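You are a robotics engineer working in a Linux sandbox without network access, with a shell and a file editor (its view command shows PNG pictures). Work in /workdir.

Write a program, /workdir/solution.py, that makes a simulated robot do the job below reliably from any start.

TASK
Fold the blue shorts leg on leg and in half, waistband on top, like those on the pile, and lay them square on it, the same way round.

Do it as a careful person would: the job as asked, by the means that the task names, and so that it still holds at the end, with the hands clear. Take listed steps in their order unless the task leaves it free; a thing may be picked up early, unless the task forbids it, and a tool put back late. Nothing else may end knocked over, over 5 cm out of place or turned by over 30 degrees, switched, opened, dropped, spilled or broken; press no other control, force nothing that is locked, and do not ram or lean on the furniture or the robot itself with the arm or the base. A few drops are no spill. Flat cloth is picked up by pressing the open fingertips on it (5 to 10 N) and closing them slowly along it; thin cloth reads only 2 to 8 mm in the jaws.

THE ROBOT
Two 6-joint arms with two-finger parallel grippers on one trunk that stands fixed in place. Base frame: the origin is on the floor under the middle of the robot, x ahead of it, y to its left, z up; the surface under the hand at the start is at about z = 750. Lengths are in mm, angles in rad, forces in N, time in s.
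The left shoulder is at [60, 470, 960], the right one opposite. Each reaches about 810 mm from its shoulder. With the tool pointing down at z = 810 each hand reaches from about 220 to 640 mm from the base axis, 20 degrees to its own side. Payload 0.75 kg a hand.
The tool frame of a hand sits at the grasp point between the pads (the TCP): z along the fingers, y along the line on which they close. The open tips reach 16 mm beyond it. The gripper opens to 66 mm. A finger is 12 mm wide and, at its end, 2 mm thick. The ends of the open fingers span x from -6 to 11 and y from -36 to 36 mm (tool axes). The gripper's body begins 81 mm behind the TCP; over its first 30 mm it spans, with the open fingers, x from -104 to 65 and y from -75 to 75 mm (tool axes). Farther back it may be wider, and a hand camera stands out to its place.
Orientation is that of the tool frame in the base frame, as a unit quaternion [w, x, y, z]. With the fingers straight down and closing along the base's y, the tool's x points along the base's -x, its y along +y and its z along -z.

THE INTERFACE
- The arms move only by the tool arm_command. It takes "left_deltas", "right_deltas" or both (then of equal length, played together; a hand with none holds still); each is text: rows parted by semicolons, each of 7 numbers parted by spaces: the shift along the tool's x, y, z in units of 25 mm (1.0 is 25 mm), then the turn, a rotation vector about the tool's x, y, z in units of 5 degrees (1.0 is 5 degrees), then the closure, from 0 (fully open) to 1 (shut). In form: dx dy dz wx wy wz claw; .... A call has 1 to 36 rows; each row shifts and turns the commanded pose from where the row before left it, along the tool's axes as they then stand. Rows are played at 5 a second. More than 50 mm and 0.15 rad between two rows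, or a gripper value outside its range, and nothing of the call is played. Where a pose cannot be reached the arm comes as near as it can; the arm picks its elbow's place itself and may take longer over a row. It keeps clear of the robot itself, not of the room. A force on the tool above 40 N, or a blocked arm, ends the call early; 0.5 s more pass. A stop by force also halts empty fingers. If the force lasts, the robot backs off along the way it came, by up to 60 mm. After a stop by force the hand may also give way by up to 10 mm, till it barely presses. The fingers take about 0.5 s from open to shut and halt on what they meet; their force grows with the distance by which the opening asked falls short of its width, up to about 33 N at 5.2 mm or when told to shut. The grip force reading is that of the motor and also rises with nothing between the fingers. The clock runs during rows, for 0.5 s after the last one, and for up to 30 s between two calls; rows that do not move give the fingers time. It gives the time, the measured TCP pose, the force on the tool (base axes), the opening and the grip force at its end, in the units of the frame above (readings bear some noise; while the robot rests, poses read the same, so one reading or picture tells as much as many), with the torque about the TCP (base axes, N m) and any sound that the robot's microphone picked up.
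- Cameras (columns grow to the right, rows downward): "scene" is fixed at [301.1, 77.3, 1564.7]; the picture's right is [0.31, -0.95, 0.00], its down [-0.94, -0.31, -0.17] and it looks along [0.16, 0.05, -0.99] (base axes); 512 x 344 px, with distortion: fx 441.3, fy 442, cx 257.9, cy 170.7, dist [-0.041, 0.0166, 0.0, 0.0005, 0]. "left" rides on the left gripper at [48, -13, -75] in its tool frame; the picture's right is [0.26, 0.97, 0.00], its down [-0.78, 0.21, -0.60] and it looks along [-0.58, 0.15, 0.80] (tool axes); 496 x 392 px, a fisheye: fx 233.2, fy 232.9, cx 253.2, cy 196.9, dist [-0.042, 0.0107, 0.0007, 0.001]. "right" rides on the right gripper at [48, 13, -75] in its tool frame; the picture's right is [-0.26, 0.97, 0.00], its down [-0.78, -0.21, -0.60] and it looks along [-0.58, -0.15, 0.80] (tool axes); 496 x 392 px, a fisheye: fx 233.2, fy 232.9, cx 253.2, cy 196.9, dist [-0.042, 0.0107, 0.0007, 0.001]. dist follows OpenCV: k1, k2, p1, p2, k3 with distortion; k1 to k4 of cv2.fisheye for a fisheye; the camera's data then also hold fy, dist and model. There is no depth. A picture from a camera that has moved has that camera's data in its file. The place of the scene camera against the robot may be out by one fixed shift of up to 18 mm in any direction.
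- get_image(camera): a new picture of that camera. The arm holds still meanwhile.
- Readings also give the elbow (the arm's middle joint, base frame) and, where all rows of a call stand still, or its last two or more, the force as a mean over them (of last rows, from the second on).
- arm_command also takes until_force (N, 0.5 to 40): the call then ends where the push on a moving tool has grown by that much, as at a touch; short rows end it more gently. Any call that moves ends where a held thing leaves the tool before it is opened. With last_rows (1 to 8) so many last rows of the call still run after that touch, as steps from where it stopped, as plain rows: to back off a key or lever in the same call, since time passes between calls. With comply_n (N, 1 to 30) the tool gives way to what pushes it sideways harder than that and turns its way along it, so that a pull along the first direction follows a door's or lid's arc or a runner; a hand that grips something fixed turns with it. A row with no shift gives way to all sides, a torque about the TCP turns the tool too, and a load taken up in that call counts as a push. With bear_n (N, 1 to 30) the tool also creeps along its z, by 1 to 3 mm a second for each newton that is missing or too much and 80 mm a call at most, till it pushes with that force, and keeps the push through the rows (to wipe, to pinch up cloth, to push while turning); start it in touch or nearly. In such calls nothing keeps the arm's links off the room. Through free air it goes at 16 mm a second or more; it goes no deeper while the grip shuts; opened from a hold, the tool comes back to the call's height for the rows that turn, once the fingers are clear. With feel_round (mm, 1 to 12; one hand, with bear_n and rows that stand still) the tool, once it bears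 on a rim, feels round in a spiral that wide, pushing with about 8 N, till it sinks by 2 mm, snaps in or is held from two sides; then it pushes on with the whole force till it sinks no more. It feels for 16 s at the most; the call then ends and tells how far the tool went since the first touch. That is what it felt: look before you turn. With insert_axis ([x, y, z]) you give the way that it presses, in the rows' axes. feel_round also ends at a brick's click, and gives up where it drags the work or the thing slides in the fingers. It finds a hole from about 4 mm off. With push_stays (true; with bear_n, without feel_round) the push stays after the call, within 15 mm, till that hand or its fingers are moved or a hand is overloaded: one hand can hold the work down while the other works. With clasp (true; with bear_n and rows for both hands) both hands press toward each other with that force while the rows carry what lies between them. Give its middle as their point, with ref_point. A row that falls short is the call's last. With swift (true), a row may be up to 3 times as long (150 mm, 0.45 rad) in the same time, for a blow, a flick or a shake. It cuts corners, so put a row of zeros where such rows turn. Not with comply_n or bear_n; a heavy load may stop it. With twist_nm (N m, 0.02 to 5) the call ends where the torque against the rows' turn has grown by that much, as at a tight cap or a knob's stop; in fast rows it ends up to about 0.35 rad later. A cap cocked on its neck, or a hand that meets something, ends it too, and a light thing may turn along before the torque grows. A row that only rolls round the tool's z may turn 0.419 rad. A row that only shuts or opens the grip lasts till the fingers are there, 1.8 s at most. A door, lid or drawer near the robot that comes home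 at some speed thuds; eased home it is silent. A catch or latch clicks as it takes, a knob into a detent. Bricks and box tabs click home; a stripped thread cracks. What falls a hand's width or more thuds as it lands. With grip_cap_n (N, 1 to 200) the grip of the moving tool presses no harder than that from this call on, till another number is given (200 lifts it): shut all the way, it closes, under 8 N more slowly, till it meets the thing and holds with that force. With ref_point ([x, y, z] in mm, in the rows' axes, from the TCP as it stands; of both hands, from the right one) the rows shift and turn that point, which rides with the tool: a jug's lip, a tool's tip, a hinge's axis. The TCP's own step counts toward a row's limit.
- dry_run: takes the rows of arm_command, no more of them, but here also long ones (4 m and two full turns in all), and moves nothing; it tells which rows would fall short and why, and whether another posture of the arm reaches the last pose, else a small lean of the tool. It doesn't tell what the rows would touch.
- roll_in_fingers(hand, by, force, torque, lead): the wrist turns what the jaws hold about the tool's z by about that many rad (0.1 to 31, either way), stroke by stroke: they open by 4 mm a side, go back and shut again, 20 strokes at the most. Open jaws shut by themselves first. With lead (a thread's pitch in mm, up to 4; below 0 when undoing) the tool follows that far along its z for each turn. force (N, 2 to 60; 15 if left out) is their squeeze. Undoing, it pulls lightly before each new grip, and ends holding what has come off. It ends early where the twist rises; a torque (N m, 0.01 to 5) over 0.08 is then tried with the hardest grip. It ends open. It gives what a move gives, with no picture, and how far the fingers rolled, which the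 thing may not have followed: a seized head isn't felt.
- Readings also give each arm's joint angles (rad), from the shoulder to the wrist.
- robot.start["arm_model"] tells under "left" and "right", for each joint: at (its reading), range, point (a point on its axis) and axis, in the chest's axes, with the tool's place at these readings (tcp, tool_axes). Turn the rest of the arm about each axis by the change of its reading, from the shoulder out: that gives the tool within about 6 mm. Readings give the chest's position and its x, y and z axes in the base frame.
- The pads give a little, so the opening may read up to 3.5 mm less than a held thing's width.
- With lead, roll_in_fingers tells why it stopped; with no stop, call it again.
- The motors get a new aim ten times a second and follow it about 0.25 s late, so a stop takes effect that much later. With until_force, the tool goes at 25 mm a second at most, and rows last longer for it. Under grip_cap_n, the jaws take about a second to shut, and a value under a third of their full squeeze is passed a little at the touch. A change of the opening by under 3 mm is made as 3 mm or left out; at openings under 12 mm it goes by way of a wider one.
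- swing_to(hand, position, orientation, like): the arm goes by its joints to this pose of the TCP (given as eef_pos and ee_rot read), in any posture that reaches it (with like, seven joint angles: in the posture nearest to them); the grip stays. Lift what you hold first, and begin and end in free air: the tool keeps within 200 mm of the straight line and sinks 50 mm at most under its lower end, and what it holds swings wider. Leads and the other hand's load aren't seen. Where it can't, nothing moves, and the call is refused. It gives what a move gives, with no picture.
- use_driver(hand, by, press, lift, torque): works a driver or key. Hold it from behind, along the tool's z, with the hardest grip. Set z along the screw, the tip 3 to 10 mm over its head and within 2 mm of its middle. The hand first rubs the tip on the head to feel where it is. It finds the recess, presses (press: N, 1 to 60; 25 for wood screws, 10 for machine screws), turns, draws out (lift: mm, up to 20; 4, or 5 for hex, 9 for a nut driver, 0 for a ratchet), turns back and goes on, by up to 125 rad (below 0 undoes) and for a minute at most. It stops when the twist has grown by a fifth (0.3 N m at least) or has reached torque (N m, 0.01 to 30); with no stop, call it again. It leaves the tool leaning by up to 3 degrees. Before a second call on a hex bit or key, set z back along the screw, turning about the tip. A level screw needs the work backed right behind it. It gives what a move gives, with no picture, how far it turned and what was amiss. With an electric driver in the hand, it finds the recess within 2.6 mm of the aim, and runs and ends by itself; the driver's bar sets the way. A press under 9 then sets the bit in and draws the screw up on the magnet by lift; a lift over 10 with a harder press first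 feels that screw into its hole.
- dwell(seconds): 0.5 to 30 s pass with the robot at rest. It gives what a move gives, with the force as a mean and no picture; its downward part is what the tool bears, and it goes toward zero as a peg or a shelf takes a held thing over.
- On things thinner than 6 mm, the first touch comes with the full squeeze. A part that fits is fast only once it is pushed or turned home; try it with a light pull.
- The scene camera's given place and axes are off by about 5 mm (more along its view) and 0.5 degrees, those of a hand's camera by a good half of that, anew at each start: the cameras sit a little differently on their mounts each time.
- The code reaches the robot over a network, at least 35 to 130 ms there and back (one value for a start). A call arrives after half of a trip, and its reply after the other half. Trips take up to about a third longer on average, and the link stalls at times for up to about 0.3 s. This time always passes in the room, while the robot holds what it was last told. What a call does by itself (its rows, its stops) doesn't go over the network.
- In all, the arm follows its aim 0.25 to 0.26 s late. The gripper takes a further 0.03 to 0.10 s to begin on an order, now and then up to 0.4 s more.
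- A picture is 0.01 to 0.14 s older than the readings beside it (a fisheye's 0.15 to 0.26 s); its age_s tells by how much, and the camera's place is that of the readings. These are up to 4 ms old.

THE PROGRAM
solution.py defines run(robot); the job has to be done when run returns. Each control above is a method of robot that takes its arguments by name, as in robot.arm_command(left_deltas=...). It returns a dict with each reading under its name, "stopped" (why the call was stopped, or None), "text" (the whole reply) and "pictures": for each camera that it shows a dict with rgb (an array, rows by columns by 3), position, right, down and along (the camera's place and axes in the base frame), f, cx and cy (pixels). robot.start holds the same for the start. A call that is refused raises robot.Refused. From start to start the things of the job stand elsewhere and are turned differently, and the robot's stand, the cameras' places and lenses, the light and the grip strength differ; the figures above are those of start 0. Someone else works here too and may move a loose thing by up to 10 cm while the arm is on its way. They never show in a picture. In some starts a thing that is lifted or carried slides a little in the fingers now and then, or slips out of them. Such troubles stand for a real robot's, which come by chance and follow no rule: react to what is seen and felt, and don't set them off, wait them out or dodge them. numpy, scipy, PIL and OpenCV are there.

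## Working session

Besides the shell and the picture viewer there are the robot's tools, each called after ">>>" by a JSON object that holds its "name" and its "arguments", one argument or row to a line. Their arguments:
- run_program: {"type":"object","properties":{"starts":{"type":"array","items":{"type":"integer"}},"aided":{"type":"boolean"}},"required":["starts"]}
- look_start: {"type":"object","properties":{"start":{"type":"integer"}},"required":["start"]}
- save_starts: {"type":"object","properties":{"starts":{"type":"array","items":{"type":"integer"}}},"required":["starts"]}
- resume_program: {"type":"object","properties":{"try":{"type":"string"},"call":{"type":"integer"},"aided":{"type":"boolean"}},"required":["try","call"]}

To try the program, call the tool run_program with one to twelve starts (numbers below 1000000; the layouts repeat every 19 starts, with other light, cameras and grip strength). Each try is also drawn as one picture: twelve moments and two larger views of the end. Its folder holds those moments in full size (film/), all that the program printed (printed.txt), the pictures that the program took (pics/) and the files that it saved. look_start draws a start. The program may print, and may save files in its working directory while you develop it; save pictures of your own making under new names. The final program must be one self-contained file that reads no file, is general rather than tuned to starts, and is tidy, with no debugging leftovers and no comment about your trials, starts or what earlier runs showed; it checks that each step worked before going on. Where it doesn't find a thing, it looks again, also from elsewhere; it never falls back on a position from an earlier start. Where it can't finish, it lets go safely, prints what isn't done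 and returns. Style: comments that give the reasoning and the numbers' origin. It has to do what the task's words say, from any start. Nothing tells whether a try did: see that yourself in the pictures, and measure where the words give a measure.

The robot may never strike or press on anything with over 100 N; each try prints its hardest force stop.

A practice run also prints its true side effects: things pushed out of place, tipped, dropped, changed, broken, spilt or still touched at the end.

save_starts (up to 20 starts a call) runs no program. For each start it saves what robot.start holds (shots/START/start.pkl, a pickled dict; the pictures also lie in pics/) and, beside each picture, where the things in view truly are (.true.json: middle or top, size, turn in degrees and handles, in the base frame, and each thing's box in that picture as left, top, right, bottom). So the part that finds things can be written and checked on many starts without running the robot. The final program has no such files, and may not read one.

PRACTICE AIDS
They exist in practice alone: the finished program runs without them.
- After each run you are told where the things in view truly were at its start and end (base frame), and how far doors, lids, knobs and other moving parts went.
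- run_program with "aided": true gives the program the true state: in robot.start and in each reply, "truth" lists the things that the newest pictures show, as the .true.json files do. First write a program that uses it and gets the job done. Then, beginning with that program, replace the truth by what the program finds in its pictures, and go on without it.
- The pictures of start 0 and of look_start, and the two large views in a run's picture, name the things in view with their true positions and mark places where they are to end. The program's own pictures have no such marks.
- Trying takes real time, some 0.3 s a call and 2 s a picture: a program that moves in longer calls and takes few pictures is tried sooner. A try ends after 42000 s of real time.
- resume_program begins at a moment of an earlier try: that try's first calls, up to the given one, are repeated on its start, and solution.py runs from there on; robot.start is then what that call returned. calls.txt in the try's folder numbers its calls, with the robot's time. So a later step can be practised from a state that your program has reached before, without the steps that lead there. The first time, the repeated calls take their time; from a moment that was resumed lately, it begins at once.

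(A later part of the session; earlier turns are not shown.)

```bash
cd /workdir; cmp solution.py work/final_b.py && echo same; cat > work/chk031.py <<'EOF'
import numpy as np
D={
316:([(433,379),(444,362),(532,477),(519,489),(533,674)],(384,528),-94),
317:([(428,456),(459,449),(548,535),(553,559),(593,730)],(428,619),-105),
318:([(411,325),(405,318),(542,421),(532,422),(573,607)],(408,475),-102),
319:([(515,416),(524,416),(573,564),(567,565),(496,744)],(434,551),-69),
320:([(472,400),(497,427),(569,542),(562,521),(546,714)],(420,540),-88),
321:([(438,498),(449,495),(553,615),(531,607),(532,798)],(404,638),-89),
322:([(448,455),(463,453),(537,583),(523,585),(497,771)],(388,599),-81),
323:([(437,496),(451,492),(558,618),(549,615),(563,808)],(420,656),-96),
324:([(430,293),(426,282),(554,395),(535,386),(559,578)],(405,444),-94),
327:([(470,259),(487,273),(592,386),(582,368),(597,560)],(454,419),-94),
331:([(413,426),(435,434),(498,563),(502,557),(476,750)],(368,576),-84),
334:([(398,272),(391,265),(545,368),(522,369),(574,557)],(408,432),-108)}
for k,(P,c,t) in D.items():
    a=np.radians(t+90); R=np.array([[np.cos(a),np.sin(a)],[-np.sin(a),np.cos(a)]])
    Q=(np.array(P)-c)@R.T
    print(k,' '.join('(%4.0f,%4.0f)'%tuple(q) for q in Q),' far %.0f left %.0f right %.0f'%(Q[:,0].max()-139,Q[:,1].max()-158.5,-Q[:,1].min()-158.5))
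EOF
python3 work/chk031.py; sed -i 's#work/final_a.py#work/final_b.py#' work/nearedge.py; python3 work/nearedge.py 031 316 317 318 319 320 321 322 323 324 327 331 334; for s in 316 317 318 319 320 321 322 323 324 327 331 334; do echo $s $(ls runs/031_start$s/pics | grep png | awk -F_ '$1>=100' | sed 's/.png//; s/^[0-9]*_//; s/scene/S/; s/left/l/; s/right/r/' | tr -d '\n'); done
```

```text
same
316 (  59,-145) (  71,-161) ( 151, -41) ( 137, -29) ( 138, 156)  far 12 left -2 right 3
317 (  42,-157) (  74,-156) ( 138, -50) ( 136, -26) ( 131, 150)  far -1 left -9 right -1
318 (  34,-146) (  30,-154) ( 142, -25) ( 132, -26) ( 134, 163)  far 3 left 5 right -4
319 (  27,-155) (  36,-158) ( 134, -38) ( 129, -35) ( 127, 158)  far -5 left -1 right -0
320 (  47,-142) (  73,-116) ( 149,  -3) ( 141, -24) ( 132, 169)  far 10 left 11 right -17
321 (  32,-141) (  42,-144) ( 149, -26) ( 126, -33) ( 131, 158)  far 10 left -1 right -15
322 (  37,-152) (  51,-156) ( 145, -39) ( 131, -35) ( 135, 153)  far 6 left -6 right -3
323 (  34,-157) (  48,-160) ( 141, -23) ( 133, -27) ( 126, 166)  far 2 left 8 right 1
324 (  35,-149) (  32,-160) ( 152, -38) ( 134, -49) ( 144, 144)  far 13 left -14 right 2
327 (  27,-158) (  43,-143) ( 140, -23) ( 131, -42) ( 133, 151)  far 1 left -8 right -0
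331 (  29,-154) (  52,-148) ( 128, -27) ( 131, -33) ( 126, 162)  far -8 left 3 right -5
334 (  40,-155) (  35,-164) ( 150, -19) ( 128, -25) ( 119, 170)  far 11 left 12 right 6
316 125_scene.png 134 [361. 202.  -7.] far,near,left,right [ 4. -3.  2. -2.] size [1. 0.]
317 132_scene.png 125 [363. 184.  -3.] far,near,left,right [ 0. -4. -2. -8.] size [-4. -9.]
318 133_scene.png 133 [366. 180.  -5.] far,near,left,right [ 0. -2.  8. -6.] size [-2.  2.]
319 111_scene.png 53 [376. 204.  -5.] far,near,left,right [-10.  14.  -2.  -8.] size [  4. -10.]
320 115_scene.png 68 [379. 183.  -5.] far,near,left,right [ -7.   4. -90. -10.] size [  -3. -100.]
321 115_scene.png 88 [387. 190.  -6.] far,near,left,right [  4.   1.   2. -12.] size [  5. -10.]
322 126_scene.png 115 [374. 178.  -6.] far,near,left,right [  4.   4. -24.  -6.] size [  8. -29.]
323 116_scene.png 113 [371. 190.  -3.] far,near,left,right [-3. -2.  8. -6.] size [-5.  2.]
324 126_scene.png 108 [375. 207.  -5.] far,near,left,right [10. -6. -7.  2.] size [ 4. -6.]
327 116_scene.png 127 [373. 200.  -3.] far,near,left,right [-4.  3.  4. -6.] size [-1. -2.]
331 115_scene.png 156 [362. 190.  -6.] far,near,left,right [ -3.   0.   6. -10.] size [-3. -4.]
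334 141_scene.png 103 [382. 187.  -5.] far,near,left,right [ 7.  2. 10.  6.] size [ 9. 16.]
316 llrSSSSSllSll
317 lrSSSSSSSllSll
318 llrSSSSSSSllSll
319 SSSllSll
320 SSSllSll
321 SSSllSll
322 llrSSSSSllSll
323 SSSSllSll
324 llrSSSSSllSll
327 SSSSllSll
331 SSSllSll
334 llrSSSSSSSllSll
```

View /workdir/work/v.png

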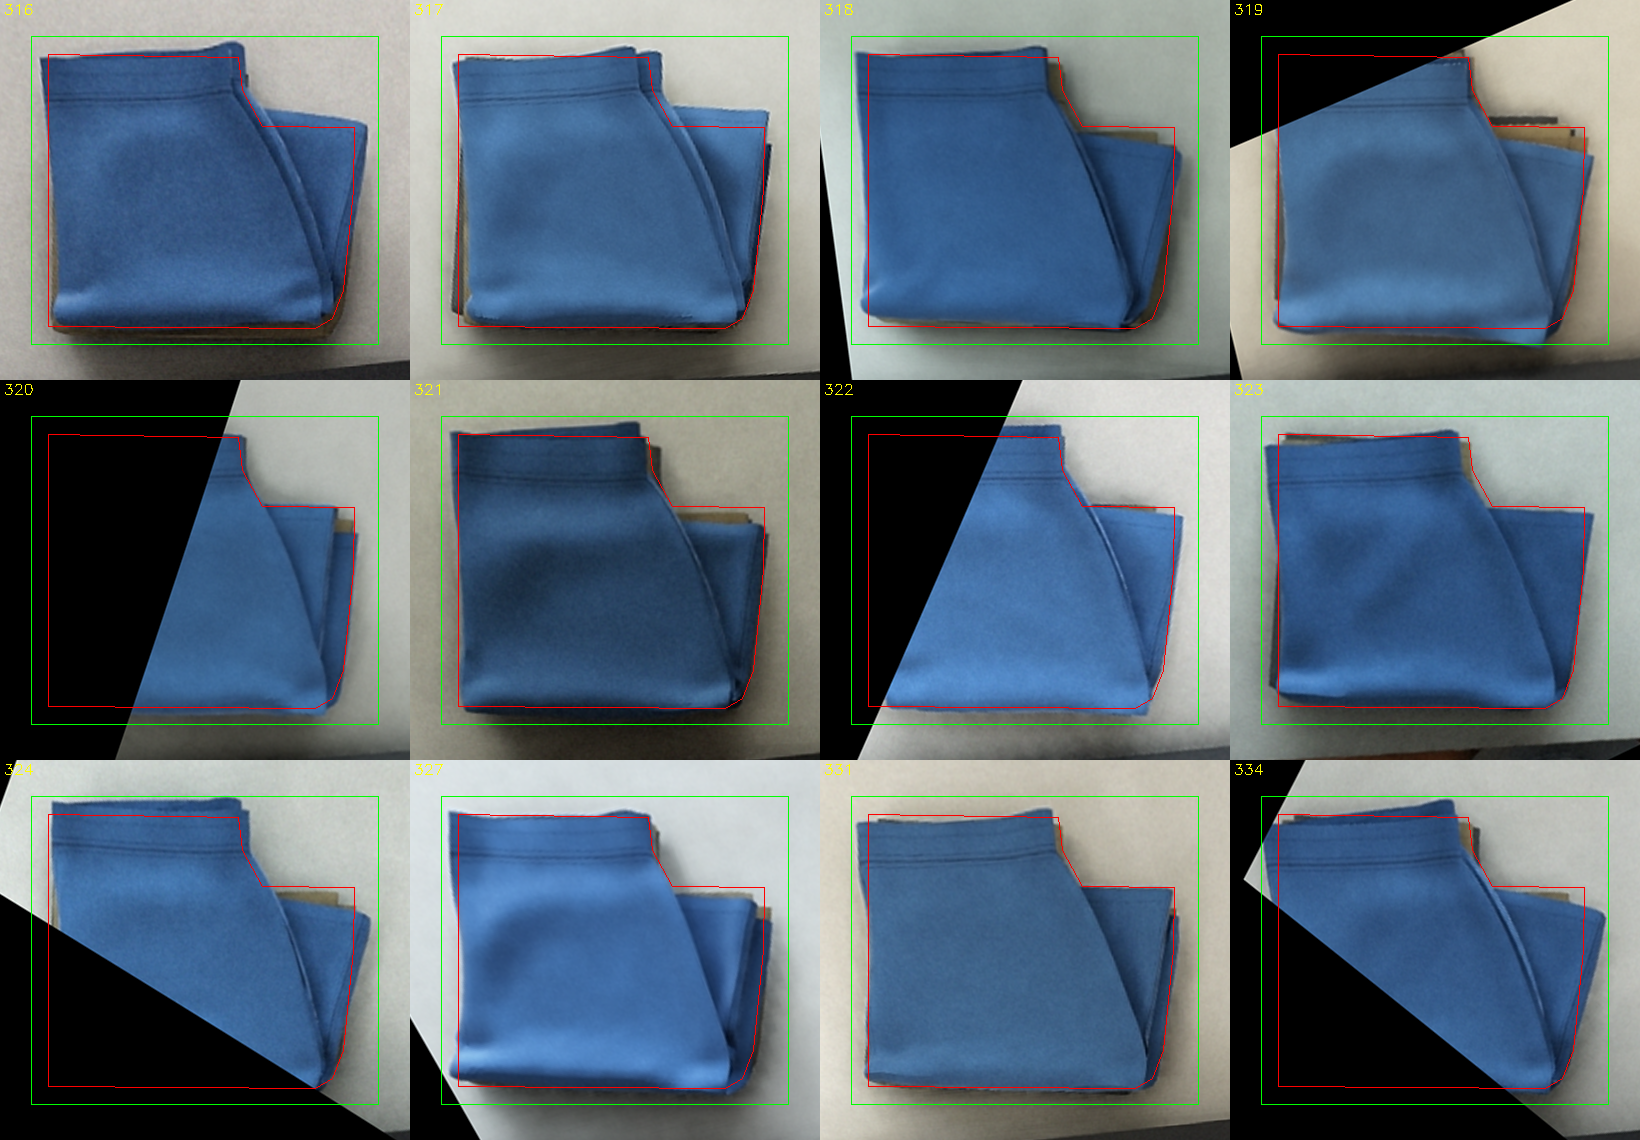

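```bash
cd /workdir && cmp solution.py work/final_b.py && echo same && wc -l solution.py && ls && ls -d */ | head -50 && cat work/mont.py && grep -n "open(\|np.save\|imwrite\|truth\|pickle" solution.py
```

```text
same
1116 solution.py
__pycache__
pics
runs
shots
solution.py
src
start0
work
__pycache__/
pics/
runs/
shots/
src/
start0/
work/
import sys,cv2,numpy as np
def mont(files,out,cols=3,w=500,h=380):
    ims=[]
    for f in files:
        im=cv2.imread(f); s=min(w/im.shape[1],h/im.shape[0]); im=cv2.resize(im,None,fx=s,fy=s,interpolation=cv2.INTER_AREA if s<1 else cv2.INTER_CUBIC)
        c=np.zeros((h,w,3),'u1'); c[:im.shape[0],:im.shape[1]]=im
        t=f.split('/'); cv2.putText(c,([x for x in t if '_start' in x] or [''])[0]+' '+t[-1][:-4],(4,14),0,0.45,(0,255,255),1); ims.append(c)
    while len(ims)%cols: ims.append(np.zeros((h,w,3),'u1'))
    cv2.imwrite(out,np.vstack([np.hstack(ims[i:i+cols]) for i in range(0,len(ims),cols)]))
if __name__=='__main__':
    cols=int(sys.argv[1]); w=int(sys.argv[2]); mont(sys.argv[3:],'/workdir/work/v.png',cols,w,int(w*0.76))
```

```bash
cd /workdir && find . -maxdepth 2 -type d -name "*031*" | head -30; find . -maxdepth 3 -type d -path "*031*" | head -60
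```

```text
./runs/031_start334
./runs/031_start322
./runs/031_start327
./runs/031_start317
./runs/031_start320
./runs/031_start323
./runs/031_start321
./runs/031_start318
./runs/031_start324
./runs/031_start316
./runs/031_start331
./runs/031_start319
./runs/031_start334
./runs/031_start334/film
./runs/031_start334/pics
./runs/031_start322
./runs/031_start322/film
./runs/031_start322/pics
./runs/031_start327
./runs/031_start327/film
./runs/031_start327/pics
./runs/031_start317
./runs/031_start317/film
./runs/031_start317/pics
./runs/031_start320
./runs/031_start320/film
./runs/031_start320/pics
./runs/031_start323
./runs/031_start323/film
./runs/031_start323/pics
./runs/031_start321
./runs/031_start321/film
./runs/031_start321/pics
./runs/031_start318
./runs/031_start318/film
./runs/031_start318/pics
./runs/031_start324
./runs/031_start324/film
./runs/031_start324/pics
./runs/031_start316
./runs/031_start316/film
./runs/031_start316/pics
./runs/031_start331
./runs/031_start331/film
./runs/031_start331/pics
./runs/031_start319
./runs/031_start319/film
./runs/031_start319/pics
```

```bash
cd /workdir && ls runs/031_start319 runs/031_start319/film && F="" && for d in runs/031_start*; do F="$F $(ls $d/pics/*_left.png | tail -1)"; done && python work/mont.py 4 440 $F && for d in runs/031_start*; do echo $d $(tail -1 $d/printed.txt); done
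```

```text
runs/031_start319:
calls.txt
film
film.png
pics
printed.txt
solution.py

runs/031_start319/film:
00_0s.png
01_9s.png
02_31s.png
03_48s.png
04_60s.png
05_83s.png
06_100s.png
07_113s.png
08_135s.png
09_153s.png
10_179s.png
11_207s.png
runs/031_start316 Done: the shorts lie folded on the pile.
runs/031_start317 Done: the shorts lie folded on the pile.
runs/031_start318 Done: the shorts lie folded on the pile.
runs/031_start319 Done: the shorts lie folded on the pile.
runs/031_start320 Done: the shorts lie folded on the pile.
runs/031_start321 Done: the shorts lie folded on the pile.
runs/031_start322 Done: the shorts lie folded on the pile.
runs/031_start323 Done: the shorts lie folded on the pile.
runs/031_start324 Done: the shorts lie folded on the pile.
runs/031_start327 Done: the shorts lie folded on the pile.
runs/031_start331 Done: the shorts lie folded on the pile.
runs/031_start334 Done: the shorts lie folded on the pile.
```

View /workdir/work/v.png

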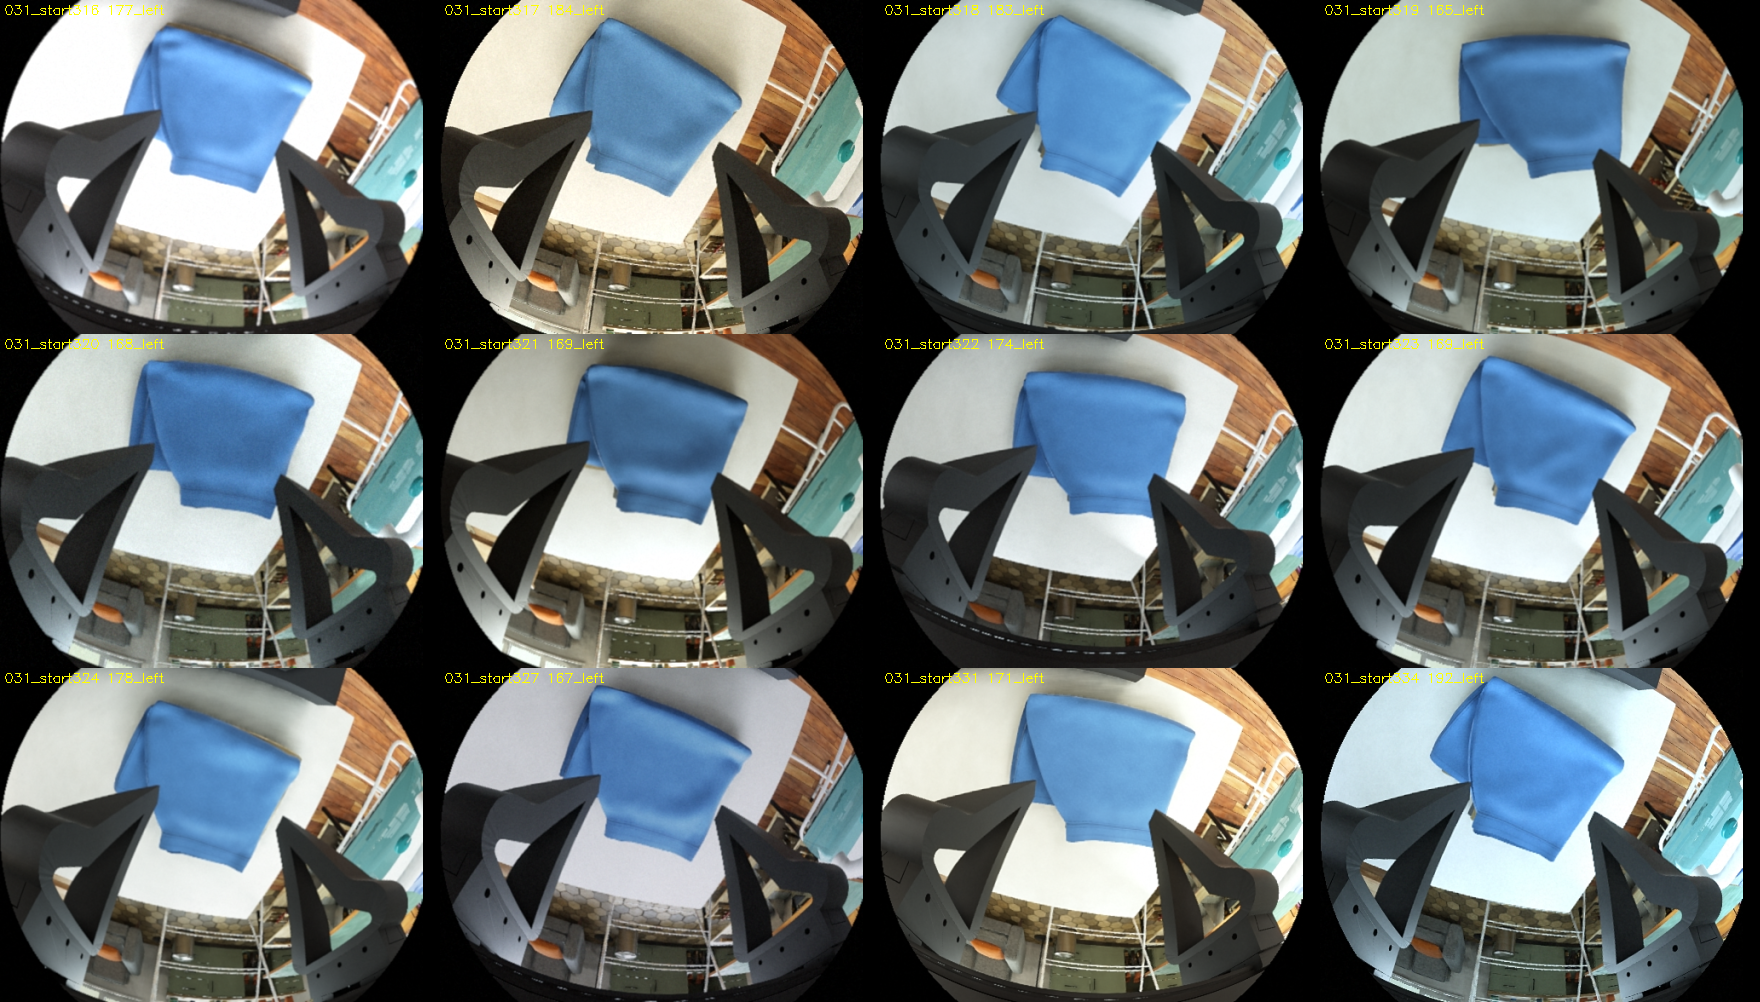

